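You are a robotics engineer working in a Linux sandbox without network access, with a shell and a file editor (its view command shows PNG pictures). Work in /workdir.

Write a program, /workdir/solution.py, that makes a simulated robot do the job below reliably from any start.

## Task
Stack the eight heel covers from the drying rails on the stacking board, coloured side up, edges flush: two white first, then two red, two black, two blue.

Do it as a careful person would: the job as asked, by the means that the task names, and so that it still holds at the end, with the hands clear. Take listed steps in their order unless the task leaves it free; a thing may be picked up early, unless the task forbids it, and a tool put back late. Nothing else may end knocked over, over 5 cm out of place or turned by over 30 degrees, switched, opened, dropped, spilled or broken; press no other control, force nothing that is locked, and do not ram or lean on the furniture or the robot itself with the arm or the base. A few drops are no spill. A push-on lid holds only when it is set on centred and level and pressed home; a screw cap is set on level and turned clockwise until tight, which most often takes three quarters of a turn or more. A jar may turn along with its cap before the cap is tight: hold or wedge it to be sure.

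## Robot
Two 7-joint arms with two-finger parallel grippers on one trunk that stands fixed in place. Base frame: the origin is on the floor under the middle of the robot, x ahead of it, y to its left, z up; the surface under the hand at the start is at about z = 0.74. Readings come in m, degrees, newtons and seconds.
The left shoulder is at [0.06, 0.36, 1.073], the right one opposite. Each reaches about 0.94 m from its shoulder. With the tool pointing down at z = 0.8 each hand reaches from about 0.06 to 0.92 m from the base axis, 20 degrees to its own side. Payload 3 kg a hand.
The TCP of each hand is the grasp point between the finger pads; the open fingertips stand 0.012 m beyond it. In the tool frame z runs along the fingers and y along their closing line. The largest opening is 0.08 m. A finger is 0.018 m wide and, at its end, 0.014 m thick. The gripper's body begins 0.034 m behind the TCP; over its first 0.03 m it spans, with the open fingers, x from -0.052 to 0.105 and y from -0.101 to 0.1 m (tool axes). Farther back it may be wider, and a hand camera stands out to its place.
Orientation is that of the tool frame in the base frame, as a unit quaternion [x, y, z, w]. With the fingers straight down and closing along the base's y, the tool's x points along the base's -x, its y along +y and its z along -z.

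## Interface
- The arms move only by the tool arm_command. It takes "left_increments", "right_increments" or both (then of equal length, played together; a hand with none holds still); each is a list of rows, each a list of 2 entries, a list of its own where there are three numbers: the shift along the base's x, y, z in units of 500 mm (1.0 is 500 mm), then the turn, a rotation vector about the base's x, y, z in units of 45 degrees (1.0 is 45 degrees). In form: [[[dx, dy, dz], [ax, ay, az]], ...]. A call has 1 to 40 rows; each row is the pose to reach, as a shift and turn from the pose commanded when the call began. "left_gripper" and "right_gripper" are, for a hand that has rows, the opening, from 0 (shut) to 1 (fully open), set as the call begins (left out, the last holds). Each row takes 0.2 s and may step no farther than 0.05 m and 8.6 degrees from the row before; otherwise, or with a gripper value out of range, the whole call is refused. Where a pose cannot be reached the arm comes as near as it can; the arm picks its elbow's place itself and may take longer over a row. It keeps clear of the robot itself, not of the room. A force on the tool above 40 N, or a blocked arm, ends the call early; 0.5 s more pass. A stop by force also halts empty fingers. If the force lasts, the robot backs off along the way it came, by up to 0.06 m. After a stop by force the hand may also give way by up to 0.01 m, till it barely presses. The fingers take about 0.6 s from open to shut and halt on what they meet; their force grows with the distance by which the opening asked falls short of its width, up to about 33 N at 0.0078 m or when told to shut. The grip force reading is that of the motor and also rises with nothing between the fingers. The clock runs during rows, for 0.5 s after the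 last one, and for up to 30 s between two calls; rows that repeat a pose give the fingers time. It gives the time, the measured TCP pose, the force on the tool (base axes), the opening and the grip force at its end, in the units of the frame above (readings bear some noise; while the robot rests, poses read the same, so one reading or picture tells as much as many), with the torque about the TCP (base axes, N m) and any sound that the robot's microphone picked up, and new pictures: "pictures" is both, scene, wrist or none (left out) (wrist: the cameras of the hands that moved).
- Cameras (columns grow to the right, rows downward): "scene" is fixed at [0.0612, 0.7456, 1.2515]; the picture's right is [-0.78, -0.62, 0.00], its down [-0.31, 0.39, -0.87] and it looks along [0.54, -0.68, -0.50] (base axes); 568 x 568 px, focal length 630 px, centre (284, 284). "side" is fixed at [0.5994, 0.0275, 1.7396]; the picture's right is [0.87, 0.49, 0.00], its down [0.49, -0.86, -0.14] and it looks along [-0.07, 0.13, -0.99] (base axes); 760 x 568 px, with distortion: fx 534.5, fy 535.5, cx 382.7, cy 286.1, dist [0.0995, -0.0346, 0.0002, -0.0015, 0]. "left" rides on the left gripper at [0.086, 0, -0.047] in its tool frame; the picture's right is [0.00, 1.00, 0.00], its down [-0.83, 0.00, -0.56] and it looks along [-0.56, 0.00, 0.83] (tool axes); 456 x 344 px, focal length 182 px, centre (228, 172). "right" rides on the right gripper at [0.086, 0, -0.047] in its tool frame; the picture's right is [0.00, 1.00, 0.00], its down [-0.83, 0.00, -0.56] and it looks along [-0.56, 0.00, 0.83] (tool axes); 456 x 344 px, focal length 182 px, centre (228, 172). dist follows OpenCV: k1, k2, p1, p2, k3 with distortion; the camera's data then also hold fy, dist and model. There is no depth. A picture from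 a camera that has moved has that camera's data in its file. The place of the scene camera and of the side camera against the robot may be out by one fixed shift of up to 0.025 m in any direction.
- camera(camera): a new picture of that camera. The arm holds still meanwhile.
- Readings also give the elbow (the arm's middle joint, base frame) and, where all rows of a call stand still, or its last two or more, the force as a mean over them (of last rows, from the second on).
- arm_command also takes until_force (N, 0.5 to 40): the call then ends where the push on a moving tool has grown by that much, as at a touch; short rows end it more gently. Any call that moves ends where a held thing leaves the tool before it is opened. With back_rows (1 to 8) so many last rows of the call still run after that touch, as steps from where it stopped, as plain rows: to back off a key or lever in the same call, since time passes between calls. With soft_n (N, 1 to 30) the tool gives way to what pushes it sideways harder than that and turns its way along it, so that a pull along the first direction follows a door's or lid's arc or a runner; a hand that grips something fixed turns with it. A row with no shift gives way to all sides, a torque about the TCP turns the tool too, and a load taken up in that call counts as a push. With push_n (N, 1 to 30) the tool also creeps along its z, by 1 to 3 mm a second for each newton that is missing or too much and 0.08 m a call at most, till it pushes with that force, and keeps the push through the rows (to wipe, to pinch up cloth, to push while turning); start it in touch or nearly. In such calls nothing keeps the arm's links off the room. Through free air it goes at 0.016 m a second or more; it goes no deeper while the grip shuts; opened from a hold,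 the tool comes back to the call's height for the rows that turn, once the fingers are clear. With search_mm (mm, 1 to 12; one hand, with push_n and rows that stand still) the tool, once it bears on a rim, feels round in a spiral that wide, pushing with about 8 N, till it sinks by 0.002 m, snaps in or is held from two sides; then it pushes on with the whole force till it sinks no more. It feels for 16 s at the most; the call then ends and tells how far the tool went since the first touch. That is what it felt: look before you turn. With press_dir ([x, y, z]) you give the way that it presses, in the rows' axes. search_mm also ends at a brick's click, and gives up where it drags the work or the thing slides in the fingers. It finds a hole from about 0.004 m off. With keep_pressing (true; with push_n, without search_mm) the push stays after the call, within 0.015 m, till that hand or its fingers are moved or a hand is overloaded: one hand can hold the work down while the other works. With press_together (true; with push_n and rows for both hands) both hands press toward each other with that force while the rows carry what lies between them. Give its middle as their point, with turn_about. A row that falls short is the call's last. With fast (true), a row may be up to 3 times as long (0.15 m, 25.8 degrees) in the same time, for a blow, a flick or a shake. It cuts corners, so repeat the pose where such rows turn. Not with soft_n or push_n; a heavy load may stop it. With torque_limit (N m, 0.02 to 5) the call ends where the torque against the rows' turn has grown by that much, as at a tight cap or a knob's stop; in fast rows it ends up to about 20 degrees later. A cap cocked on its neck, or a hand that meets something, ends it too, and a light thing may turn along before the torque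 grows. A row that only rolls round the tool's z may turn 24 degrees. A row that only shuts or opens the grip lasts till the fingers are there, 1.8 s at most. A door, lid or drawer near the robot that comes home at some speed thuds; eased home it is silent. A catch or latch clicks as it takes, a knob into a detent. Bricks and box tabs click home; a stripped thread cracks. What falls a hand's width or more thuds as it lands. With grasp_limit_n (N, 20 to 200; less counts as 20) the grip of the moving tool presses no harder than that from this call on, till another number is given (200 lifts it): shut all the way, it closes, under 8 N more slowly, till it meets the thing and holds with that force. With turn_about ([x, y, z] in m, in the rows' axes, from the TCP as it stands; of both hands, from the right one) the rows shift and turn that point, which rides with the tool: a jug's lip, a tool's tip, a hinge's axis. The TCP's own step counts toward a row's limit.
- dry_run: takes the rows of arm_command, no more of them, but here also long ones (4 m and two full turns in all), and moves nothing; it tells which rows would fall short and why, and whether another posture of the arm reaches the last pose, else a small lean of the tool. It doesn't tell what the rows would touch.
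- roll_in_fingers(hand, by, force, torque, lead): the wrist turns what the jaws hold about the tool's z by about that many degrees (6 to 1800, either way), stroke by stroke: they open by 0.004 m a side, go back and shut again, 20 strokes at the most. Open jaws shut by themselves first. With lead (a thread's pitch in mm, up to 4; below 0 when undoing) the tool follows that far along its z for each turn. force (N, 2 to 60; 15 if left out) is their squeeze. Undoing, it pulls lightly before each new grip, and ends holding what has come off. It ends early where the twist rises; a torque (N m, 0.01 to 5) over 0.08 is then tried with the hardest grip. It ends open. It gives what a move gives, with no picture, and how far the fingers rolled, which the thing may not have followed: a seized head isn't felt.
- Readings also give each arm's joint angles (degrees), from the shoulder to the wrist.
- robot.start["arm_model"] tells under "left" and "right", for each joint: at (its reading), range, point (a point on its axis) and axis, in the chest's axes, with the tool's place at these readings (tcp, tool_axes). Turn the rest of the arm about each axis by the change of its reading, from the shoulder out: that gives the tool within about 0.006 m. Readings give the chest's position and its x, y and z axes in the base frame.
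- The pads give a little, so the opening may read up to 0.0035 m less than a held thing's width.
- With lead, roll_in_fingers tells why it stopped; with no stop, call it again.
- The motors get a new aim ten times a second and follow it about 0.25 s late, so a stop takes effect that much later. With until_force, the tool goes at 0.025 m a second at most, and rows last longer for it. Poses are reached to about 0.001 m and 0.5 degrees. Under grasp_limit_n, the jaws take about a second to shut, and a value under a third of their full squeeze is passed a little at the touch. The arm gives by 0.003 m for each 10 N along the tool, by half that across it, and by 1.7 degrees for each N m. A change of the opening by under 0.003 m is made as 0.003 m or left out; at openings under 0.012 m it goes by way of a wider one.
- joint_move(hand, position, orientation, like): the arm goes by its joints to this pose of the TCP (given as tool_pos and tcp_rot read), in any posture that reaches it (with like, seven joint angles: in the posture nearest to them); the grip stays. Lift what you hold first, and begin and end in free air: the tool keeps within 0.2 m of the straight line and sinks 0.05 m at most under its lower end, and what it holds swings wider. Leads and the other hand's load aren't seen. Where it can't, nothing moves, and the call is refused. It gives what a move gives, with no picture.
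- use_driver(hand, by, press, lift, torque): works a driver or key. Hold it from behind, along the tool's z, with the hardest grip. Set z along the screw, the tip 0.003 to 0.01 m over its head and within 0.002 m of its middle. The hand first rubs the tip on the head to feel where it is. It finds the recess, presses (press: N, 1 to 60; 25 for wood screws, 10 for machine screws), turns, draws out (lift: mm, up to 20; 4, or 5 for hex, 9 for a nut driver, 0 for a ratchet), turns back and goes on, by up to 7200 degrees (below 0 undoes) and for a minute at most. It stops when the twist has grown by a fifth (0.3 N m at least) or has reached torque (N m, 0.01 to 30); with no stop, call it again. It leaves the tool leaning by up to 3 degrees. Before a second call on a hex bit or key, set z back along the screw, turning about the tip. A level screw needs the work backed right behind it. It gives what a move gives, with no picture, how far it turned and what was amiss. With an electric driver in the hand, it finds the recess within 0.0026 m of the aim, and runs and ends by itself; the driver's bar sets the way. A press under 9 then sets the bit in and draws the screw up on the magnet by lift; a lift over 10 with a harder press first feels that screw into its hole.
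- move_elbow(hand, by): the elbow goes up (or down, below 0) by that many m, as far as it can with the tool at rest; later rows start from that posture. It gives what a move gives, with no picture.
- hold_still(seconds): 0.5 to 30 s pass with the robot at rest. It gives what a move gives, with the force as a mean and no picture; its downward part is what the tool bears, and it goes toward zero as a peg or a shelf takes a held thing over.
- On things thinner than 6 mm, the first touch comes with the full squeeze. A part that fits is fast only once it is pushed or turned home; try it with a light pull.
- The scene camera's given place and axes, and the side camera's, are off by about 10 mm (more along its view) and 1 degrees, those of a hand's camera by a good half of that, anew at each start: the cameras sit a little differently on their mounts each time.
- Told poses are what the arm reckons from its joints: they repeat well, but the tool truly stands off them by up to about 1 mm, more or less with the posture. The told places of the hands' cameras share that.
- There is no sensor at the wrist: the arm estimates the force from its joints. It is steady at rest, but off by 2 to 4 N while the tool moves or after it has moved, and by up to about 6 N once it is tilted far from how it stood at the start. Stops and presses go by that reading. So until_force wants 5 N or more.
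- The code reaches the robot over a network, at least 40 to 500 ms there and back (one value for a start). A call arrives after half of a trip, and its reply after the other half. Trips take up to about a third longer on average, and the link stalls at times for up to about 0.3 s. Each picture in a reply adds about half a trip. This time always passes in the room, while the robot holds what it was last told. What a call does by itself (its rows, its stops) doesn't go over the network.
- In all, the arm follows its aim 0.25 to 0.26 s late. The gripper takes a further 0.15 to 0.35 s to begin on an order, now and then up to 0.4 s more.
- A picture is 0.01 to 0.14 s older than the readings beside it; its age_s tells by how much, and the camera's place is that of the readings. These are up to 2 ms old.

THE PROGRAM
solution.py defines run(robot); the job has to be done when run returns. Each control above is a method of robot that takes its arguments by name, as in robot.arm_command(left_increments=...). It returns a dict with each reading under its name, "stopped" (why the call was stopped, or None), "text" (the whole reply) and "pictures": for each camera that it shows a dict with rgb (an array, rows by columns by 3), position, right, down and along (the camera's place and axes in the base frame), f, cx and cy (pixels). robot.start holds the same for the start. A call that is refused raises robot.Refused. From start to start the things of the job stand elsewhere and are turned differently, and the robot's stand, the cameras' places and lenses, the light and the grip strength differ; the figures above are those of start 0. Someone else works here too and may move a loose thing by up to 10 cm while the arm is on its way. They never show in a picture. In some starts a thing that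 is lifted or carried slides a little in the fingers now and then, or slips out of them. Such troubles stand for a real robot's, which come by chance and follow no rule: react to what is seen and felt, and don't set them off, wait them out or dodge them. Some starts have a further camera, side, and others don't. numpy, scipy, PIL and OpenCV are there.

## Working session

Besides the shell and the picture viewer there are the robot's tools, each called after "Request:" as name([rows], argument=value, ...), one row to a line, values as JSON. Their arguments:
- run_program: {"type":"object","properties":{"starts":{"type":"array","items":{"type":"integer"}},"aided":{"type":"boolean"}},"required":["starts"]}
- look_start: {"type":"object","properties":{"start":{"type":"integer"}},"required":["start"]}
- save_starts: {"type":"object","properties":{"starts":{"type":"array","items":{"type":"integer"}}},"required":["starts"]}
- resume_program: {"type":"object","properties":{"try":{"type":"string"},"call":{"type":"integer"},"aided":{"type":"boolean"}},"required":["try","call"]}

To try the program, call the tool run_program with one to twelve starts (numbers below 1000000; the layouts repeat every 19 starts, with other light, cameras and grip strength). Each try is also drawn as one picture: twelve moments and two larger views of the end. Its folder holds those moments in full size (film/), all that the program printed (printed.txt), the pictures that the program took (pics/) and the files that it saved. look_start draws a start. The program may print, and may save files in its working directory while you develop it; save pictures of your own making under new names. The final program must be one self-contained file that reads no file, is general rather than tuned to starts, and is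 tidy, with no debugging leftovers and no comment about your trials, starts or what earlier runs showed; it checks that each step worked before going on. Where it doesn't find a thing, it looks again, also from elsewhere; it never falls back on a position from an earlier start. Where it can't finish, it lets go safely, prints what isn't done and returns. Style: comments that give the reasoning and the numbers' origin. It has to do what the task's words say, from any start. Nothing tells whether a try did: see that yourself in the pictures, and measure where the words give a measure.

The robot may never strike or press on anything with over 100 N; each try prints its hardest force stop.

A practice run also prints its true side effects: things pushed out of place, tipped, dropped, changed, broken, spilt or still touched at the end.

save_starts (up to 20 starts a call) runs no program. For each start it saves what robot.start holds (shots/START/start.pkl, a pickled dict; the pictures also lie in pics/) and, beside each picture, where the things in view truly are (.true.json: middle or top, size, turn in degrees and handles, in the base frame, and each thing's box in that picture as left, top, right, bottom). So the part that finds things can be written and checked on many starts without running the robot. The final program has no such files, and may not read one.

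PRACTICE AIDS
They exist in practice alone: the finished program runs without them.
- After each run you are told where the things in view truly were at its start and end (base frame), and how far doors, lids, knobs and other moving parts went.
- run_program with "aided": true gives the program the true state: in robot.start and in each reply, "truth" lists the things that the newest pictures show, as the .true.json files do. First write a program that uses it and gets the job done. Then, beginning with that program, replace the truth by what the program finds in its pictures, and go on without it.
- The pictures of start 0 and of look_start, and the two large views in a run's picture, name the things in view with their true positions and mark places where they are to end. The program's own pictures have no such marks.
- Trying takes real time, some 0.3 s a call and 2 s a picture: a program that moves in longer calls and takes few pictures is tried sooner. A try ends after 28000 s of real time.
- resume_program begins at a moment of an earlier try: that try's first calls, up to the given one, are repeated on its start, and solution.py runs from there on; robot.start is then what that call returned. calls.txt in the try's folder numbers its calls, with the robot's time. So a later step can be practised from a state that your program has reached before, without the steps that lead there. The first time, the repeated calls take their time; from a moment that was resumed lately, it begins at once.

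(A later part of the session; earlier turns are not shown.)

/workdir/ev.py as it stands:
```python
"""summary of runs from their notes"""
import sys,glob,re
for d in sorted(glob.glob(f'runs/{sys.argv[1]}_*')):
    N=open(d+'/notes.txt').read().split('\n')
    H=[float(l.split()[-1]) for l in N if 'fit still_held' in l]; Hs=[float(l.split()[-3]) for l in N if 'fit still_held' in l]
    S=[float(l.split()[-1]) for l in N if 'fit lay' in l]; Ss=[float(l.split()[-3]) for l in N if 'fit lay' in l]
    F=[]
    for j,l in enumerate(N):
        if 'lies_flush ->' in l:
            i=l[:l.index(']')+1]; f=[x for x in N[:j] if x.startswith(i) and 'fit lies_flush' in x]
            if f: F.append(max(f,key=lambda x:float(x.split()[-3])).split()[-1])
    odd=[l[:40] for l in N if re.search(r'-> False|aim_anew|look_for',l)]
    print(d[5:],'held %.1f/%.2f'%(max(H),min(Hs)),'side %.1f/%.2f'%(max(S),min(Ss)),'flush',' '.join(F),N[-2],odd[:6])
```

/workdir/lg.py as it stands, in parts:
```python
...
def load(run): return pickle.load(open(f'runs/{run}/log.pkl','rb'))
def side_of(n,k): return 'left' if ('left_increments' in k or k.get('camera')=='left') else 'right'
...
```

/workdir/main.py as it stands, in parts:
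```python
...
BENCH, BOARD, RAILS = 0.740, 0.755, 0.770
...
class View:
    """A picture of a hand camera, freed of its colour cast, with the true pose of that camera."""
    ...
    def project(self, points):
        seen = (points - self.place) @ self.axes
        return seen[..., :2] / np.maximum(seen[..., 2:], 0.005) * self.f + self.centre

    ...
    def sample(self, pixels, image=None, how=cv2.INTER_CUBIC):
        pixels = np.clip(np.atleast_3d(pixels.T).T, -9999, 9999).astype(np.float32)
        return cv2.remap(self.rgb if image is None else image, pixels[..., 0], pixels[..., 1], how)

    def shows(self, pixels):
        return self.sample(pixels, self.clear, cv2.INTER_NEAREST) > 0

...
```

View /workdir/runs/022_start402/film.png

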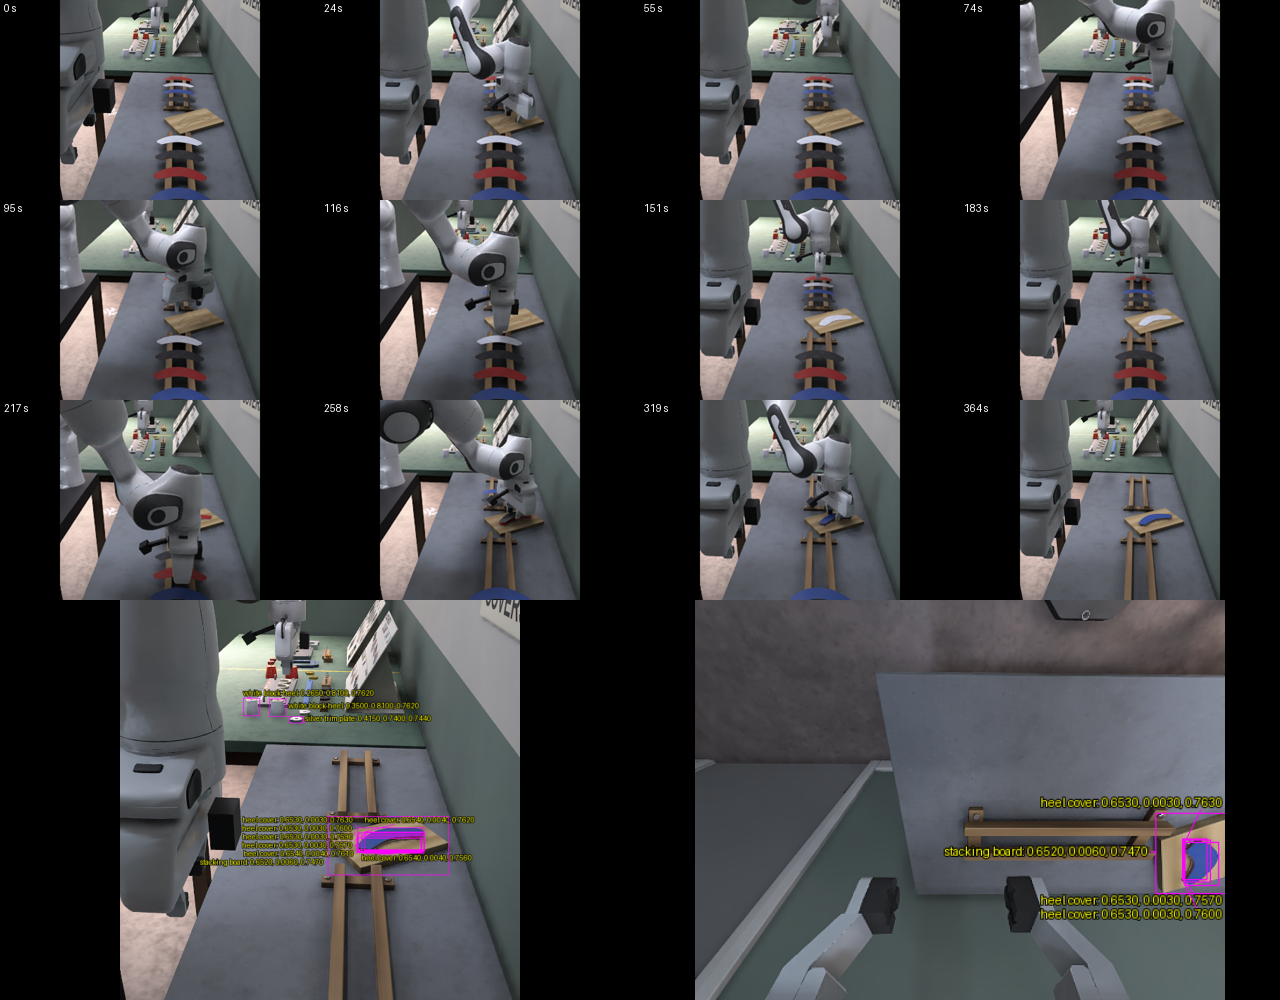

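Request:
save_starts(starts=[500,501,502,503,504,505,506,507,508,509,510,511,512,513,514,515,516,517,518,519])

```text
shots/500: start.pkl, pics/000_scene.true.json, pics/000_right.true.json, pics/000_left.true.json, pics/000_side.true.json
shots/501: start.pkl, pics/000_scene.true.json, pics/000_right.true.json, pics/000_left.true.json, pics/000_side.true.json
shots/502: start.pkl, pics/000_scene.true.json, pics/000_right.true.json, pics/000_left.true.json, pics/000_side.true.json
shots/503: start.pkl, pics/000_scene.true.json, pics/000_right.true.json, pics/000_left.true.json, pics/000_side.true.json
shots/504: start.pkl, pics/000_scene.true.json, pics/000_right.true.json, pics/000_left.true.json, pics/000_side.true.json
shots/505: start.pkl, pics/000_scene.true.json, pics/000_right.true.json, pics/000_left.true.json, pics/000_side.true.json
shots/506: start.pkl, pics/000_scene.true.json, pics/000_right.true.json, pics/000_left.true.json, pics/000_side.true.json
shots/507: start.pkl, pics/000_scene.true.json, pics/000_right.true.json, pics/000_left.true.json, pics/000_side.true.json
shots/508: start.pkl, pics/000_scene.true.json, pics/000_right.true.json, pics/000_left.true.json, pics/000_side.true.json
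shots/509: start.pkl, pics/000_scene.true.json, pics/000_right.true.json, pics/000_left.true.json, pics/000_side.true.json
shots/510: start.pkl, pics/000_scene.true.json, pics/000_right.true.json, pics/000_left.true.json, pics/000_side.true.json
shots/511: start.pkl, pics/000_scene.true.json, pics/000_right.true.json, pics/000_left.true.json, pics/000_side.true.json
shots/512: start.pkl, pics/000_scene.true.json, pics/000_right.true.json, pics/000_left.true.json, pics/000_side.true.json
shots/513: start.pkl, pics/000_scene.true.json, pics/000_right.true.json, pics/000_left.true.json, pics/000_side.true.json
shots/514: start.pkl, pics/000_scene.true.json, pics/000_right.true.json, pics/000_left.true.json, pics/000_side.true.json
shots/515: start.pkl, pics/000_scene.true.json, pics/000_right.true.json, pics/000_left.true.json, pics/000_side.true.json
shots/516: start.pkl, pics/000_scene.true.json, pics/000_right.true.json, pics/000_left.true.json, pics/000_side.true.json
shots/517: start.pkl, pics/000_scene.true.json, pics/000_right.true.json, pics/000_left.true.json, pics/000_side.true.json
shots/518: start.pkl, pics/000_scene.true.json, pics/000_right.true.json, pics/000_left.true.json, pics/000_side.true.json
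shots/519: start.pkl, pics/000_scene.true.json, pics/000_right.true.json, pics/000_left.true.json, pics/000_side.true.json
```

```bash
cd /workdir && ls shots | tr '\n' ' '
```

```text
0 1 10 11 12 13 14 15 16 17 18 2 3 4 5 500 501 502 503 504 505 506 507 508 509 510 511 512 513 514 515 516 517 518 519 6 7 8 9 
```

Request:
save_starts(starts=[520,521,522,523,524,525,526,527,528,529,530,531,532,533,534,535,536,537,538,539])

```text
shots/520: start.pkl, pics/000_scene.true.json, pics/000_right.true.json, pics/000_left.true.json, pics/000_side.true.json
shots/521: start.pkl, pics/000_scene.true.json, pics/000_right.true.json, pics/000_left.true.json, pics/000_side.true.json
shots/522: start.pkl, pics/000_scene.true.json, pics/000_right.true.json, pics/000_left.true.json, pics/000_side.true.json
shots/523: start.pkl, pics/000_scene.true.json, pics/000_right.true.json, pics/000_left.true.json, pics/000_side.true.json
shots/524: start.pkl, pics/000_scene.true.json, pics/000_right.true.json, pics/000_left.true.json, pics/000_side.true.json
shots/525: start.pkl, pics/000_scene.true.json, pics/000_right.true.json, pics/000_left.true.json, pics/000_side.true.json
shots/526: start.pkl, pics/000_scene.true.json, pics/000_right.true.json, pics/000_left.true.json, pics/000_side.true.json
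shots/527: start.pkl, pics/000_scene.true.json, pics/000_right.true.json, pics/000_left.true.json, pics/000_side.true.json
shots/528: start.pkl, pics/000_scene.true.json, pics/000_right.true.json, pics/000_left.true.json, pics/000_side.true.json
shots/529: start.pkl, pics/000_scene.true.json, pics/000_right.true.json, pics/000_left.true.json, pics/000_side.true.json
shots/530: start.pkl, pics/000_scene.true.json, pics/000_right.true.json, pics/000_left.true.json, pics/000_side.true.json
shots/531: start.pkl, pics/000_scene.true.json, pics/000_right.true.json, pics/000_left.true.json, pics/000_side.true.json
shots/532: start.pkl, pics/000_scene.true.json, pics/000_right.true.json, pics/000_left.true.json, pics/000_side.true.json
shots/533: start.pkl, pics/000_scene.true.json, pics/000_right.true.json, pics/000_left.true.json, pics/000_side.true.json
shots/534: start.pkl, pics/000_scene.true.json, pics/000_right.true.json, pics/000_left.true.json, pics/000_side.true.json
shots/535: start.pkl, pics/000_scene.true.json, pics/000_right.true.json, pics/000_left.true.json, pics/000_side.true.json
shots/536: start.pkl, pics/000_scene.true.json, pics/000_right.true.json, pics/000_left.true.json, pics/000_side.true.json
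shots/537: start.pkl, pics/000_scene.true.json, pics/000_right.true.json, pics/000_left.true.json, pics/000_side.true.json
shots/538: start.pkl, pics/000_scene.true.json, pics/000_right.true.json, pics/000_left.true.json, pics/000_side.true.json
shots/539: start.pkl, pics/000_scene.true.json, pics/000_right.true.json, pics/000_left.true.json, pics/000_side.true.json
```

Request:
save_starts(starts=[540,541,542,543,544,545,546,547,548,549,550,551,552,553,554,555,556,557,558,559])

```text
shots/540: start.pkl, pics/000_scene.true.json, pics/000_right.true.json, pics/000_left.true.json, pics/000_side.true.json
shots/541: start.pkl, pics/000_scene.true.json, pics/000_right.true.json, pics/000_left.true.json, pics/000_side.true.json
shots/542: start.pkl, pics/000_scene.true.json, pics/000_right.true.json, pics/000_left.true.json, pics/000_side.true.json
shots/543: start.pkl, pics/000_scene.true.json, pics/000_right.true.json, pics/000_left.true.json, pics/000_side.true.json
shots/544: start.pkl, pics/000_scene.true.json, pics/000_right.true.json, pics/000_left.true.json, pics/000_side.true.json
shots/545: start.pkl, pics/000_scene.true.json, pics/000_right.true.json, pics/000_left.true.json, pics/000_side.true.json
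shots/546: start.pkl, pics/000_scene.true.json, pics/000_right.true.json, pics/000_left.true.json, pics/000_side.true.json
shots/547: start.pkl, pics/000_scene.true.json, pics/000_right.true.json, pics/000_left.true.json, pics/000_side.true.json
shots/548: start.pkl, pics/000_scene.true.json, pics/000_right.true.json, pics/000_left.true.json, pics/000_side.true.json
shots/549: start.pkl, pics/000_scene.true.json, pics/000_right.true.json, pics/000_left.true.json, pics/000_side.true.json
shots/550: start.pkl, pics/000_scene.true.json, pics/000_right.true.json, pics/000_left.true.json, pics/000_side.true.json
shots/551: start.pkl, pics/000_scene.true.json, pics/000_right.true.json, pics/000_left.true.json, pics/000_side.true.json
shots/552: start.pkl, pics/000_scene.true.json, pics/000_right.true.json, pics/000_left.true.json, pics/000_side.true.json
shots/553: start.pkl, pics/000_scene.true.json, pics/000_right.true.json, pics/000_left.true.json, pics/000_side.true.json
shots/554: start.pkl, pics/000_scene.true.json, pics/000_right.true.json, pics/000_left.true.json, pics/000_side.true.json
shots/555: start.pkl, pics/000_scene.true.json, pics/000_right.true.json, pics/000_left.true.json, pics/000_side.true.json
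shots/556: start.pkl, pics/000_scene.true.json, pics/000_right.true.json, pics/000_left.true.json, pics/000_side.true.json
shots/557: start.pkl, pics/000_scene.true.json, pics/000_right.true.json, pics/000_left.true.json, pics/000_side.true.json
shots/558: start.pkl, pics/000_scene.true.json, pics/000_right.true.json, pics/000_left.true.json, pics/000_side.true.json
shots/559: start.pkl, pics/000_scene.true.json, pics/000_right.true.json, pics/000_left.true.json, pics/000_side.true.json
```

Request:
save_starts(starts=[560,561,562,563,564,565,566,567,568,569,570,571,572,573,574,575,576,577,578,579])

```text
shots/560: start.pkl, pics/000_scene.true.json, pics/000_right.true.json, pics/000_left.true.json, pics/000_side.true.json
shots/561: start.pkl, pics/000_scene.true.json, pics/000_right.true.json, pics/000_left.true.json, pics/000_side.true.json
shots/562: start.pkl, pics/000_scene.true.json, pics/000_right.true.json, pics/000_left.true.json, pics/000_side.true.json
shots/563: start.pkl, pics/000_scene.true.json, pics/000_right.true.json, pics/000_left.true.json, pics/000_side.true.json
shots/564: start.pkl, pics/000_scene.true.json, pics/000_right.true.json, pics/000_left.true.json, pics/000_side.true.json
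shots/565: start.pkl, pics/000_scene.true.json, pics/000_right.true.json, pics/000_left.true.json, pics/000_side.true.json
shots/566: start.pkl, pics/000_scene.true.json, pics/000_right.true.json, pics/000_left.true.json, pics/000_side.true.json
shots/567: start.pkl, pics/000_scene.true.json, pics/000_right.true.json, pics/000_left.true.json, pics/000_side.true.json
shots/568: start.pkl, pics/000_scene.true.json, pics/000_right.true.json, pics/000_left.true.json, pics/000_side.true.json
shots/569: start.pkl, pics/000_scene.true.json, pics/000_right.true.json, pics/000_left.true.json, pics/000_side.true.json
shots/570: start.pkl, pics/000_scene.true.json, pics/000_right.true.json, pics/000_left.true.json, pics/000_side.true.json
shots/571: start.pkl, pics/000_scene.true.json, pics/000_right.true.json, pics/000_left.true.json, pics/000_side.true.json
shots/572: start.pkl, pics/000_scene.true.json, pics/000_right.true.json, pics/000_left.true.json, pics/000_side.true.json
shots/573: start.pkl, pics/000_scene.true.json, pics/000_right.true.json, pics/000_left.true.json, pics/000_side.true.json
shots/574: start.pkl, pics/000_scene.true.json, pics/000_right.true.json, pics/000_left.true.json, pics/000_side.true.json
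shots/575: start.pkl, pics/000_scene.true.json, pics/000_right.true.json, pics/000_left.true.json, pics/000_side.true.json
shots/576: start.pkl, pics/000_scene.true.json, pics/000_right.true.json, pics/000_left.true.json, pics/000_side.true.json
shots/577: start.pkl, pics/000_scene.true.json, pics/000_right.true.json, pics/000_left.true.json, pics/000_side.true.json
shots/578: start.pkl, pics/000_scene.true.json, pics/000_right.true.json, pics/000_left.true.json, pics/000_side.true.json
shots/579: start.pkl, pics/000_scene.true.json, pics/000_right.true.json, pics/000_left.true.json, pics/000_side.true.json
```

```bash
cd /workdir && cat > t25.py <<'EOF'
import pickle,glob,os,numpy as np,cv2
from main import *
rows=[]
def stats(st,name):
    for s in('left','right'):
        v=View(st,s,np.zeros(6),np.ones(3)); im=v.rgb
        # bench patch
        xs,ys=np.meshgrid(np.linspace(0.40,0.60,30),np.linspace(-0.2,0.4,80))
        px=v.project(np.dstack([xs,ys,np.full_like(xs,BENCH)])); c=v.sample(px)[v.shows(px)]+1
        r,g,b=c.T; cast=(np.percentile(r/g,30),np.percentile(b/g,70))
        gr=im.mean(2); hp=gr-cv2.medianBlur(gr.astype(np.uint8),3)
        lap=cv2.filter2D(gr,-1,np.array([[1,-2,1],[-2,4,-2],[1,-2,1]],np.float32))
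        noise=np.median(np.abs(lap))/6/0.6745
        gx=np.hypot(cv2.Sobel(gr,cv2.CV_32F,1,0),cv2.Sobel(gr,cv2.CV_32F,0,1)); g2=cv2.GaussianBlur(gr,(0,0),1.5)
        gy=np.hypot(cv2.Sobel(g2,cv2.CV_32F,1,0),cv2.Sobel(g2,cv2.CV_32F,0,1))
        sharp=np.percentile(gx,99)/np.percentile(gy,99)
        rows.append((name,s,np.median(g),cast[0],cast[1],noise,sharp,(im.max(2)>252).mean()*100,st['pictures'][s]['f']))
for d in sorted(glob.glob('shots/5??')): stats(pickle.load(open(d+'/start.pkl','rb')),d[6:])
n=len(rows)
for d in sorted(glob.glob('runs/01[46]_*')+glob.glob('runs/02[12]_*')):
    stats(pickle.load(open(d+'/log.pkl','rb'))[0][2],'r'+d[-3:])
A=np.array([r[2:] for r in rows])
for j,k in enumerate(['grey','r/g','b/g','noise','sharp','sat%','f']):
    o=np.argsort(A[:n,j])
    print(k,'tried',np.round([A[n:,j].min(),A[n:,j].max()],2),'| low',[(rows[i][0]+rows[i][1][0],round(float(A[i,j]),2)) for i in o[:3]],'high',[(rows[i][0]+rows[i][1][0],round(float(A[i,j]),2)) for i in o[-3:]])
EOF
python t25.py
```

```text
grey tried [ 75.95 165.19] | low [('562l', 73.82), ('505r', 87.63), ('513r', 87.98)] high [('529r', 173.86), ('572r', 179.99), ('572l', 195.59)]
r/g tried [0.9  1.05] | low [('568r', 0.87), ('559r', 0.88), ('541l', 0.89)] high [('545r', 1.07), ('518r', 1.09), ('539r', 1.1)]
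b/g tried [0.95 1.26] | low [('563r', 0.95), ('518r', 0.95), ('563l', 0.95)] high [('568r', 1.13), ('559r', 1.13), ('546r', 1.15)]
noise tried [0.33 1.24] | low [('562l', 0.33), ('509r', 0.33), ('546r', 0.33)] high [('524l', 1.15), ('560l', 1.15), ('532r', 1.24)]
sharp tried [1.39 2.26] | low [('573r', 1.4), ('522r', 1.4), ('550r', 1.41)] high [('532r', 2.11), ('567r', 2.2), ('575r', 2.21)]
sat% tried [0.   4.34] | low [('500r', 0.0), ('501l', 0.0), ('505r', 0.0)] high [('572l', 2.52), ('545r', 2.88), ('572r', 4.06)]
f tried [181.5 181.5] | low [('500l', 181.5), ('500r', 181.5), ('501l', 181.5)] high [('578r', 181.5), ('579l', 181.5), ('579r', 181.5)]
```

Request:
run_program(starts=[572,562,568,539,518,573])

```text
start 572: the program ran to its end; ended at 349 s after 127 calls; force stops 0; side effects: none; picture: runs/027_start572/film.png
truly, at the start (base frame, m): heel cover middle [0.645, 0.294, 0.77], its own corners [[0.614, 0.317, 0.771], [0.588, 0.271, 0.77], [0.702, 0.271, 0.77], [0.676, 0.317, 0.771]], 100% lying open; heel cover middle [0.645, -0.158, 0.77], its own corners [[0.614, -0.135, 0.771], [0.588, -0.181, 0.77], [0.702, -0.181, 0.77], [0.676, -0.135, 0.771]], 100% lying open; heel cover middle [0.645, 0.372, 0.77], its own corners [[0.614, 0.395, 0.771], [0.588, 0.349, 0.77], [0.702, 0.349, 0.77], [0.676, 0.395, 0.771]], 100% lying open; heel cover middle [0.645, -0.314, 0.77], its own corners [[0.614, -0.291, 0.771], [0.588, -0.337, 0.77], [0.702, -0.337, 0.77], [0.676, -0.291, 0.771]], 100% lying open; heel cover middle [0.645, 0.138, 0.77], its own corners [[0.614, 0.161, 0.771], [0.588, 0.115, 0.77], [0.702, 0.115, 0.77], [0.676, 0.161, 0.771]], 100% lying open; heel cover middle [0.645, -0.236, 0.77], its own corners [[0.614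, -0.213, 0.771], [0.588, -0.259, 0.77], [0.702, -0.259, 0.77], [0.676, -0.213, 0.771]], 100% lying open; heel cover middle [0.645, 0.216, 0.77], its own corners [[0.614, 0.239, 0.771], [0.588, 0.193, 0.77], [0.702, 0.193, 0.77], [0.676, 0.239, 0.771]], 100% lying open; heel cover middle [0.645, -0.392, 0.77], its own corners [[0.614, -0.369, 0.771], [0.588, -0.415, 0.77], [0.702, -0.415, 0.77], [0.676, -0.369, 0.771]], 100% lying open; stacking board middle [0.588, -0.006, 0.747], turned -102.0 degrees
truly, at the end (base frame, m): heel cover middle [0.588, -0.009, 0.756], its own corners [[0.563, 0.02, 0.756], [0.527, -0.019, 0.757], [0.639, -0.044, 0.756], [0.623, 0.007, 0.756]], 100% lying open; heel cover middle [0.588, -0.01, 0.756], its own corners [[0.563, 0.019, 0.756], [0.528, -0.02, 0.756], [0.64, -0.044, 0.756], [0.623, 0.006, 0.756]], 100% lying open; heel cover middle [0.589, -0.01, 0.758], its own corners [[0.563, 0.019, 0.757], [0.528, -0.02, 0.757], [0.64, -0.045, 0.757], [0.624, 0.006, 0.757]], 100% lying open; heel cover middle [0.588, -0.009, 0.759], its own corners [[0.563, 0.019, 0.758], [0.528, -0.019, 0.758], [0.639, -0.044, 0.758], [0.623, 0.006, 0.758]], 100% lying open; heel cover middle [0.588, -0.01, 0.761], its own corners [[0.563, 0.019, 0.761], [0.527, -0.02, 0.76], [0.639, -0.045, 0.761], [0.623, 0.006, 0.761]], 100% lying open; heel cover middle [0.588, -0.009, 0.76], its own corners [[0.563, 0.019, 0.759], [0.528, -0.019, 0.759], [0.639, -0.044, 0.759], [0.624, 0.006, 0.76]], 100% lying open; heel cover middle [0.588, -0.009, 0.762], its own corners [[0.563, 0.02, 0.762], [0.527, -0.019, 0.762], [0.639, -0.044, 0.762], [0.624, 0.006, 0.762]], 100% lying open; heel cover middle [0.588, -0.009, 0.763], its own corners [[0.563, 0.019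, 0.763], [0.527, -0.02, 0.763], [0.639, -0.044, 0.763], [0.623, 0.006, 0.763]], 100% lying open; stacking board middle [0.588, -0.006, 0.747], turned -102.0 degrees
All eight covers are stacked.

start 562: the program ran to its end; ended at 319 s after 128 calls; force stops 0; side effects: none; picture: runs/027_start562/film.png
truly, at the start (base frame, m): heel cover middle [0.495, 0.295, 0.77], its own corners [[0.464, 0.317, 0.771], [0.438, 0.271, 0.77], [0.552, 0.272, 0.77], [0.526, 0.317, 0.771]], 100% lying open; heel cover middle [0.495, -0.157, 0.77], its own corners [[0.464, -0.135, 0.771], [0.438, -0.181, 0.77], [0.552, -0.18, 0.77], [0.526, -0.135, 0.771]], 100% lying open; heel cover middle [0.495, 0.373, 0.77], its own corners [[0.464, 0.395, 0.771], [0.438, 0.349, 0.77], [0.552, 0.35, 0.77], [0.526, 0.395, 0.771]], 100% lying open; heel cover middle [0.495, -0.313, 0.77], its own corners [[0.464, -0.291, 0.771], [0.438, -0.337, 0.77], [0.552, -0.336, 0.77], [0.526, -0.291, 0.771]], 100% lying open; heel cover middle [0.495, 0.139, 0.77], its own corners [[0.464, 0.161, 0.771], [0.438, 0.115, 0.77], [0.552, 0.116, 0.77], [0.526, 0.161, 0.771]], 100% lying open; heel cover middle [0.495, -0.235, 0.77], its own corners [[0.464, -0.213, 0.771], [0.438, -0.259, 0.77], [0.552, -0.258, 0.77], [0.526, -0.213, 0.771]], 100% lying open; heel cover middle [0.495, 0.217, 0.77], its own corners [[0.464, 0.239, 0.771], [0.438, 0.193, 0.77], [0.552, 0.194, 0.77], [0.526, 0.239, 0.771]], 100% lying open; heel cover middle [0.495, -0.391, 0.77], its own corners [[0.464, -0.369, 0.771], [0.438, -0.415, 0.77], [0.552, -0.414, 0.77], [0.526, -0.369, 0.771]], 100% lying open; stacking board middle [0.454, -0.022, 0.747], turned -86.0 degrees; silver trim plate middle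 [0.315, 0.74, 0.744], turned -112.0 degrees
truly, at the end (base frame, m): heel cover middle [0.454, -0.025, 0.757], its own corners [[0.422, -0.005, 0.756], [0.399, -0.052, 0.756], [0.513, -0.044, 0.757], [0.484, -0.001, 0.757]], 100% lying open; heel cover middle [0.455, -0.025, 0.756], its own corners [[0.423, -0.005, 0.756], [0.399, -0.052, 0.756], [0.514, -0.044, 0.756], [0.484, -0.001, 0.756]], 100% lying open; heel cover middle [0.454, -0.025, 0.758], its own corners [[0.421, -0.005, 0.757], [0.398, -0.052, 0.757], [0.512, -0.043, 0.758], [0.483, 0.0, 0.758]], 100% lying open; heel cover middle [0.454, -0.026, 0.759], its own corners [[0.421, -0.005, 0.758], [0.398, -0.053, 0.758], [0.513, -0.044, 0.758], [0.483, -0.001, 0.759]], 100% lying open; heel cover middle [0.453, -0.025, 0.761], its own corners [[0.42, -0.005, 0.761], [0.398, -0.053, 0.76], [0.512, -0.044, 0.761], [0.482, 0.0, 0.761]], 100% lying open; heel cover middle [0.454, -0.024, 0.76], its own corners [[0.422, -0.004, 0.759], [0.398, -0.051, 0.759], [0.513, -0.044, 0.76], [0.483, 0.0, 0.76]], 100% lying open; heel cover middle [0.454, -0.025, 0.762], its own corners [[0.422, -0.005, 0.762], [0.398, -0.052, 0.762], [0.513, -0.045, 0.762], [0.484, -0.001, 0.762]], 100% lying open; heel cover middle [0.454, -0.025, 0.763], its own corners [[0.421, -0.005, 0.763], [0.398, -0.052, 0.763], [0.512, -0.044, 0.763], [0.483, 0.0, 0.763]], 100% lying open; stacking board middle [0.454, -0.022, 0.747], turned -86.0 degrees
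All eight covers are stacked.

start 568: the program ran to its end; ended at 357 s after 140 calls; force stops 0; side effects: none; picture: runs/027_start568/film.png
truly, at the start (base frame, m): heel cover middle [0.545, 0.295, 0.77], its own corners [[0.514, 0.317, 0.771], [0.488, 0.272, 0.77], [0.602, 0.272, 0.77], [0.576, 0.317, 0.771]], 100% lying open; heel cover middle [0.545, -0.157, 0.77], its own corners [[0.514, -0.135, 0.771], [0.488, -0.18, 0.77], [0.602, -0.18, 0.77], [0.576, -0.135, 0.771]], 100% lying open; heel cover middle [0.545, 0.373, 0.77], its own corners [[0.514, 0.395, 0.771], [0.488, 0.349, 0.77], [0.602, 0.35, 0.77], [0.576, 0.395, 0.771]], 100% lying open; heel cover middle [0.545, -0.313, 0.77], its own corners [[0.514, -0.291, 0.771], [0.488, -0.337, 0.77], [0.602, -0.336, 0.77], [0.576, -0.291, 0.771]], 100% lying open; heel cover middle [0.545, 0.139, 0.77], its own corners [[0.514, 0.161, 0.771], [0.488, 0.115, 0.77], [0.602, 0.116, 0.77], [0.576, 0.161, 0.771]], 100% lying open; heel cover middle [0.545, -0.235, 0.77], its own corners [[0.514, -0.213, 0.771], [0.488, -0.259, 0.77], [0.602, -0.258, 0.77], [0.576, -0.213, 0.771]], 100% lying open; heel cover middle [0.545, 0.217, 0.77], its own corners [[0.514, 0.239, 0.771], [0.488, 0.193, 0.77], [0.602, 0.194, 0.77], [0.576, 0.239, 0.771]], 100% lying open; heel cover middle [0.545, -0.391, 0.77], its own corners [[0.514, -0.369, 0.771], [0.488, -0.414, 0.77], [0.602, -0.414, 0.77], [0.576, -0.369, 0.771]], 100% lying open; stacking board middle [0.616, -0.004, 0.747], turned -114.0 degrees
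truly, at the end (base frame, m): heel cover middle [0.616, -0.007, 0.757], its own corners [[0.596, 0.026, 0.756], [0.554, -0.005, 0.756], [0.659, -0.051, 0.756], [0.653, 0.001, 0.757]], 100% lying open; heel cover middle [0.617, -0.008, 0.756], its own corners [[0.598, 0.026, 0.756], [0.555, -0.005, 0.756], [0.66, -0.052, 0.756], [0.654, 0.0, 0.756]], 100% lying open; heel cover middle [0.614, -0.007, 0.758], its own corners [[0.595, 0.026, 0.757], [0.553, -0.005, 0.757], [0.658, -0.051, 0.757], [0.652, 0.001, 0.757]], 100% lying open; heel cover middle [0.615, -0.008, 0.759], its own corners [[0.596, 0.025, 0.758], [0.554, -0.006, 0.759], [0.658, -0.052, 0.758], [0.653, 0.0, 0.758]], 100% lying open; heel cover middle [0.616, -0.008, 0.761], its own corners [[0.597, 0.026, 0.761], [0.554, -0.005, 0.761], [0.659, -0.052, 0.761], [0.653, 0.0, 0.761]], 100% lying open; heel cover middle [0.616, -0.007, 0.76], its own corners [[0.597, 0.026, 0.759], [0.555, -0.005, 0.76], [0.66, -0.052, 0.759], [0.654, 0.001, 0.759]], 100% lying open; heel cover middle [0.616, -0.007, 0.762], its own corners [[0.597, 0.026, 0.762], [0.554, -0.005, 0.762], [0.659, -0.051, 0.762], [0.653, 0.002, 0.762]], 100% lying open; heel cover middle [0.615, -0.007, 0.763], its own corners [[0.596, 0.026, 0.763], [0.553, -0.005, 0.763], [0.658, -0.052, 0.763], [0.653, 0.001, 0.763]], 100% lying open; stacking board middle [0.616, -0.004, 0.747], turned -114.0 degrees; silver trim plate middle [0.365, 0.74, 0.744], turned -112.0 degrees; white block heel middle [0.299, 0.81, 0.762], turned -98.0 degrees
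All eight covers are stacked.

start 539: the program ran to its end; ended at 555 s after 192 calls; force stops 1, the hardest at 40 N; side effects: none; picture: runs/027_start539/film.png
truly, at the start (base frame, m): heel cover middle [0.695, 0.294, 0.77], its own corners [[0.664, 0.317, 0.771], [0.638, 0.271, 0.77], [0.752, 0.271, 0.77], [0.726, 0.317, 0.771]], 100% lying open; heel cover middle [0.695, -0.158, 0.77], its own corners [[0.664, -0.135, 0.771], [0.638, -0.181, 0.77], [0.752, -0.181, 0.77], [0.726, -0.135, 0.771]], 100% lying open; heel cover middle [0.695, 0.372, 0.77], its own corners [[0.664, 0.395, 0.771], [0.638, 0.349, 0.77], [0.752, 0.349, 0.77], [0.726, 0.395, 0.771]], 100% lying open; heel cover middle [0.695, -0.314, 0.77], its own corners [[0.664, -0.291, 0.771], [0.638, -0.337, 0.77], [0.752, -0.337, 0.77], [0.726, -0.291, 0.771]], 100% lying open; heel cover middle [0.695, 0.138, 0.77], its own corners [[0.664, 0.161, 0.771], [0.638, 0.115, 0.77], [0.752, 0.115, 0.77], [0.726, 0.161, 0.771]], 100% lying open; heel cover middle [0.695, -0.236, 0.77], its own corners [[0.664, -0.213, 0.771], [0.638, -0.259, 0.77], [0.752, -0.259, 0.77], [0.726, -0.213, 0.771]], 100% lying open; heel cover middle [0.695, 0.216, 0.77], its own corners [[0.664, 0.239, 0.771], [0.638, 0.193, 0.77], [0.752, 0.193, 0.77], [0.726, 0.239, 0.771]], 100% lying open; heel cover middle [0.695, -0.392, 0.77], its own corners [[0.664, -0.369, 0.771], [0.638, -0.415, 0.77], [0.752, -0.415, 0.77], [0.726, -0.369, 0.771]], 100% lying open; stacking board middle [0.69, -0.042, 0.747], turned 88.0 degrees
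truly, at the end (base frame, m): heel cover middle [0.69, -0.038, 0.757], its own corners [[0.72, -0.061, 0.757], [0.748, -0.017, 0.757], [0.633, -0.014, 0.757], [0.658, -0.06, 0.757]], 100% lying open; heel cover middle [0.69, -0.038, 0.756], its own corners [[0.72, -0.062, 0.756], [0.748, -0.017, 0.756], [0.633, -0.014, 0.756], [0.658, -0.06, 0.756]], 100% lying open; heel cover middle [0.69, -0.039, 0.758], its own corners [[0.72, -0.062, 0.758], [0.748, -0.017, 0.758], [0.633, -0.014, 0.758], [0.658, -0.06, 0.758]], 100% lying open; heel cover middle [0.69, -0.039, 0.759], its own corners [[0.72, -0.062, 0.759], [0.747, -0.017, 0.758], [0.633, -0.015, 0.759], [0.658, -0.061, 0.759]], 100% lying open; heel cover middle [0.689, -0.039, 0.761], its own corners [[0.719, -0.062, 0.761], [0.747, -0.018, 0.761], [0.633, -0.014, 0.761], [0.657, -0.06, 0.761]], 100% lying open; heel cover middle [0.69, -0.039, 0.76], its own corners [[0.72, -0.062, 0.76], [0.747, -0.017, 0.76], [0.633, -0.015, 0.76], [0.658, -0.061, 0.76]], 100% lying open; heel cover middle [0.69, -0.038, 0.762], its own corners [[0.72, -0.062, 0.762], [0.748, -0.017, 0.762], [0.633, -0.014, 0.762], [0.658, -0.06, 0.762]], 100% lying open; heel cover middle [0.689, -0.038, 0.763], its own corners [[0.719, -0.061, 0.763], [0.747, -0.016, 0.763], [0.632, -0.014, 0.763], [0.657, -0.06, 0.763]], 100% lying open; stacking board middle [0.69, -0.042, 0.747], turned 88.0 degrees; silver trim plate middle [0.515, 0.74, 0.744], turned -112.0 degrees
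All eight covers are stacked.

start 518: the program ran to its end; ended at 366 s after 128 calls; force stops 0; side effects: none; picture: runs/027_start518/film.png
truly, at the start (base frame, m): heel cover middle [0.595, 0.295, 0.77], its own corners [[0.564, 0.317, 0.771], [0.538, 0.272, 0.77], [0.652, 0.272, 0.77], [0.626, 0.317, 0.771]], 100% lying open; heel cover middle [0.595, -0.157, 0.77], its own corners [[0.564, -0.135, 0.771], [0.538, -0.18, 0.77], [0.652, -0.18, 0.77], [0.626, -0.135, 0.771]], 100% lying open; heel cover middle [0.595, 0.373, 0.77], its own corners [[0.564, 0.395, 0.771], [0.538, 0.35, 0.77], [0.652, 0.35, 0.77], [0.626, 0.395, 0.771]], 100% lying open; heel cover middle [0.595, -0.313, 0.77], its own corners [[0.564, -0.291, 0.771], [0.538, -0.336, 0.77], [0.652, -0.336, 0.77], [0.626, -0.291, 0.771]], 100% lying open; heel cover middle [0.595, 0.139, 0.77], its own corners [[0.564, 0.161, 0.771], [0.538, 0.116, 0.77], [0.652, 0.116, 0.77], [0.626, 0.161, 0.771]], 100% lying open; heel cover middle [0.595, -0.235, 0.77], its own corners [[0.564, -0.213, 0.771], [0.538, -0.258, 0.77], [0.652, -0.258, 0.77], [0.626, -0.213, 0.771]], 100% lying open; heel cover middle [0.595, 0.217, 0.77], its own corners [[0.564, 0.239, 0.771], [0.538, 0.194, 0.77], [0.652, 0.194, 0.77], [0.626, 0.239, 0.771]], 100% lying open; heel cover middle [0.595, -0.391, 0.77], its own corners [[0.564, -0.369, 0.771], [0.538, -0.414, 0.77], [0.652, -0.414, 0.77], [0.626, -0.369, 0.771]], 100% lying open; stacking board middle [0.55, -0.025, 0.747], turned -66.0 degrees
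truly, at the end (base frame, m): heel cover middle [0.552, -0.028, 0.756], its own corners [[0.515, -0.019, 0.756], [0.508, -0.071, 0.756], [0.614, -0.027, 0.757], [0.572, 0.005, 0.756]], 100% lying open; heel cover middle [0.552, -0.027, 0.756], its own corners [[0.514, -0.019, 0.756], [0.508, -0.071, 0.756], [0.613, -0.026, 0.756], [0.571, 0.006, 0.756]], 100% lying open; heel cover middle [0.553, -0.028, 0.758], its own corners [[0.515, -0.02, 0.757], [0.509, -0.072, 0.757], [0.614, -0.026, 0.757], [0.572, 0.005, 0.757]], 100% lying open; heel cover middle [0.551, -0.028, 0.759], its own corners [[0.514, -0.019, 0.758], [0.508, -0.072, 0.758], [0.613, -0.026, 0.759], [0.57, 0.005, 0.758]], 100% lying open; heel cover middle [0.552, -0.028, 0.761], its own corners [[0.515, -0.019, 0.761], [0.509, -0.072, 0.76], [0.614, -0.026, 0.761], [0.571, 0.005, 0.761]], 100% lying open; heel cover middle [0.551, -0.028, 0.76], its own corners [[0.514, -0.02, 0.759], [0.508, -0.072, 0.759], [0.613, -0.026, 0.76], [0.571, 0.005, 0.76]], 100% lying open; heel cover middle [0.552, -0.028, 0.762], its own corners [[0.514, -0.02, 0.762], [0.508, -0.072, 0.762], [0.613, -0.026, 0.762], [0.571, 0.005, 0.762]], 100% lying open; heel cover middle [0.552, -0.027, 0.763], its own corners [[0.514, -0.019, 0.763], [0.508, -0.071, 0.763], [0.613, -0.025, 0.763], [0.571, 0.006, 0.763]], 100% lying open; stacking board middle [0.55, -0.025, 0.747], turned -66.0 degrees; silver trim plate middle [0.415, 0.74, 0.744], turned -112.0 degrees; white block heel middle [0.349, 0.81, 0.762], turned -98.0 degrees
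All eight covers are stacked.

start 573: the program ran to its end; ended at 372 s after 129 calls; force stops 0; side effects: none; picture: runs/027_start573/film.png
truly, at the start (base frame, m): heel cover middle [0.595, 0.294, 0.77], its own corners [[0.564, 0.317, 0.771], [0.538, 0.271, 0.77], [0.652, 0.271, 0.77], [0.626, 0.317, 0.771]], 100% lying open; heel cover middle [0.595, -0.158, 0.77], its own corners [[0.564, -0.135, 0.771], [0.538, -0.181, 0.77], [0.652, -0.181, 0.77], [0.626, -0.135, 0.771]], 100% lying open; heel cover middle [0.595, 0.372, 0.77], its own corners [[0.564, 0.395, 0.771], [0.538, 0.349, 0.77], [0.652, 0.349, 0.77], [0.626, 0.395, 0.771]], 100% lying open; heel cover middle [0.595, -0.314, 0.77], its own corners [[0.564, -0.291, 0.771], [0.538, -0.337, 0.77], [0.652, -0.337, 0.77], [0.626, -0.291, 0.771]], 100% lying open; heel cover middle [0.595, 0.138, 0.77], its own corners [[0.564, 0.161, 0.771], [0.538, 0.115, 0.77], [0.652, 0.115, 0.77], [0.626, 0.161, 0.771]], 100% lying open; heel cover middle [0.595, -0.236, 0.77], its own corners [[0.564, -0.213, 0.771], [0.538, -0.259, 0.77], [0.652, -0.259, 0.77], [0.626, -0.213, 0.771]], 100% lying open; heel cover middle [0.595, 0.216, 0.77], its own corners [[0.564, 0.239, 0.771], [0.538, 0.193, 0.77], [0.652, 0.193, 0.77], [0.626, 0.239, 0.771]], 100% lying open; heel cover middle [0.595, -0.392, 0.77], its own corners [[0.564, -0.369, 0.771], [0.538, -0.415, 0.77], [0.652, -0.415, 0.77], [0.626, -0.369, 0.771]], 100% lying open; stacking board middle [0.652, 0.006, 0.747], turned -60.0 degrees
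truly, at the end (base frame, m): heel cover middle [0.653, 0.003, 0.757], its own corners [[0.615, 0.008, 0.756], [0.614, -0.045, 0.756], [0.714, 0.011, 0.756], [0.669, 0.038, 0.757]], 100% lying open; heel cover middle [0.653, 0.003, 0.756], its own corners [[0.615, 0.007, 0.756], [0.615, -0.046, 0.756], [0.714, 0.012, 0.756], [0.668, 0.038, 0.756]], 100% lying open; heel cover middle [0.653, 0.003, 0.758], its own corners [[0.615, 0.007, 0.758], [0.614, -0.045, 0.757], [0.714, 0.012, 0.757], [0.668, 0.038, 0.758]], 100% lying open; heel cover middle [0.654, 0.003, 0.759], its own corners [[0.616, 0.007, 0.759], [0.616, -0.046, 0.758], [0.715, 0.012, 0.758], [0.669, 0.038, 0.759]], 100% lying open; heel cover middle [0.653, 0.003, 0.761], its own corners [[0.615, 0.007, 0.761], [0.615, -0.046, 0.76], [0.714, 0.011, 0.761], [0.669, 0.038, 0.761]], 100% lying open; heel cover middle [0.654, 0.003, 0.76], its own corners [[0.616, 0.007, 0.76], [0.615, -0.045, 0.759], [0.715, 0.012, 0.759], [0.669, 0.038, 0.76]], 100% lying open; heel cover middle [0.653, 0.002, 0.762], its own corners [[0.614, 0.006, 0.762], [0.615, -0.046, 0.761], [0.714, 0.011, 0.762], [0.668, 0.037, 0.762]], 100% lying open; heel cover middle [0.653, 0.002, 0.763], its own corners [[0.615, 0.006, 0.763], [0.615, -0.046, 0.762], [0.714, 0.011, 0.763], [0.669, 0.037, 0.763]], 100% lying open; stacking board middle [0.652, 0.006, 0.747], turned -60.0 degrees; silver trim plate middle [0.415, 0.74, 0.744], turned -112.0 degrees; white block heel middle [0.35, 0.81, 0.762], turned -98.0 degrees; white block heel middle [0.265, 0.81, 0.762], turned -65.0 degrees
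All eight covers are stacked.
```

```bash
cd /workdir && cmp <(cat main.py tail.py) solution.py && echo "solution = main + tail"; python ev.py 027 | cut -c1-300; grep -n STOP runs/027_start539/notes.txt | cut -c1-170; python - <<'EOF'
import lg,glob,os
for d in sorted(glob.glob('runs/02[127]_*')+glob.glob('runs/016_*')):
    L=lg.load(os.path.basename(d))
    for i,(n,k,o) in enumerate(L[1:],1):
        if o['stopped'] and 'as much as was asked' not in o['stopped']:
            s=lg.side_of(n,k); print(d[5:],i,s,k.get('until_force'),len(k[s+'_increments']),o[s+'_tool_pos'],o['stopped'][:150])
EOF
```

```text
solution = main + tail
027_start518 held 7.8/0.21 side 1.6/0.81 flush 1.4 1.3 1.2 0.6 0.9 0.8 0.9 0.7 [128] clock 365.60 []
027_start539 held 7.1/0.23 side 1.6/0.75 flush 0.7 1.3 0.8 1.0 0.9 1.1 0.9 1.6 [192] clock 555.40 []
027_start562 held 12.5/0.20 side 1.7/0.85 flush 1.2 0.2 1.6 1.0 0.5 1.6 0.8 1.0 [128] clock 318.80 []
027_start568 held 10.8/0.20 side 2.3/0.75 flush 0.9 0.7 1.0 1.1 1.1 1.1 0.5 0.2 [140] clock 357.20 ['[87] still_held -> False']
027_start572 held 14.8/0.21 side 3.3/0.79 flush 0.8 0.6 1.0 0.8 0.9 1.0 0.8 0.6 [127] clock 348.60 []
027_start573 held 6.6/0.21 side 1.6/0.90 flush 1.2 1.5 1.3 0.9 1.2 1.6 1.5 1.8 [129] clock 371.80 []
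4:[8] STOP stopped in row 17 (left hand): the force on the tool passed its limit at 40 N (the readings are from
11:[22] STOP stopped in row 16 (right hand): the force on the tool changed by as much as was asked; the commanded
027_start539 8 left 7 21 [0.6988, -0.0505, 0.767] stopped in row 17 (left hand): the force on the tool passed its limit at 40 N (the readings are from after the stop); the commanded pose is now the me
```

```bash
cd /workdir && python - <<'EOF'
import ast,re,collections
src=open('main.py').read(); t=ast.parse(src)
names=collections.Counter(re.findall(r'[A-Za-z_]\w*',src))
defs=[n.name for n in ast.walk(t) if isinstance(n,(ast.FunctionDef,ast.ClassDef))]
defs+=[x.id for n in t.body if isinstance(n,ast.Assign) for tg in n.targets for x in ast.walk(tg) if isinstance(x,ast.Name)]
print('used once only:',[d for d in defs if names[d]<2])
print('lines',src.count('\n'),'longest',max(map(len,src.split('\n'))))
EOF
grep -nEi "open\(|pickle|truth|debug|trial|\bstart [0-9]|earlier|print\(" main.py; cp main.py solution.py && python -c "import solution" && cmp main.py solution.py && echo installed
```

```text
used once only: ['run']
lines 844 longest 119
841:        print("All eight covers are stacked.")
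843:        print(f"Not done ({why}). Still to be stacked: {', '.join(ORDER[job.stacked:])}.")
installed
```

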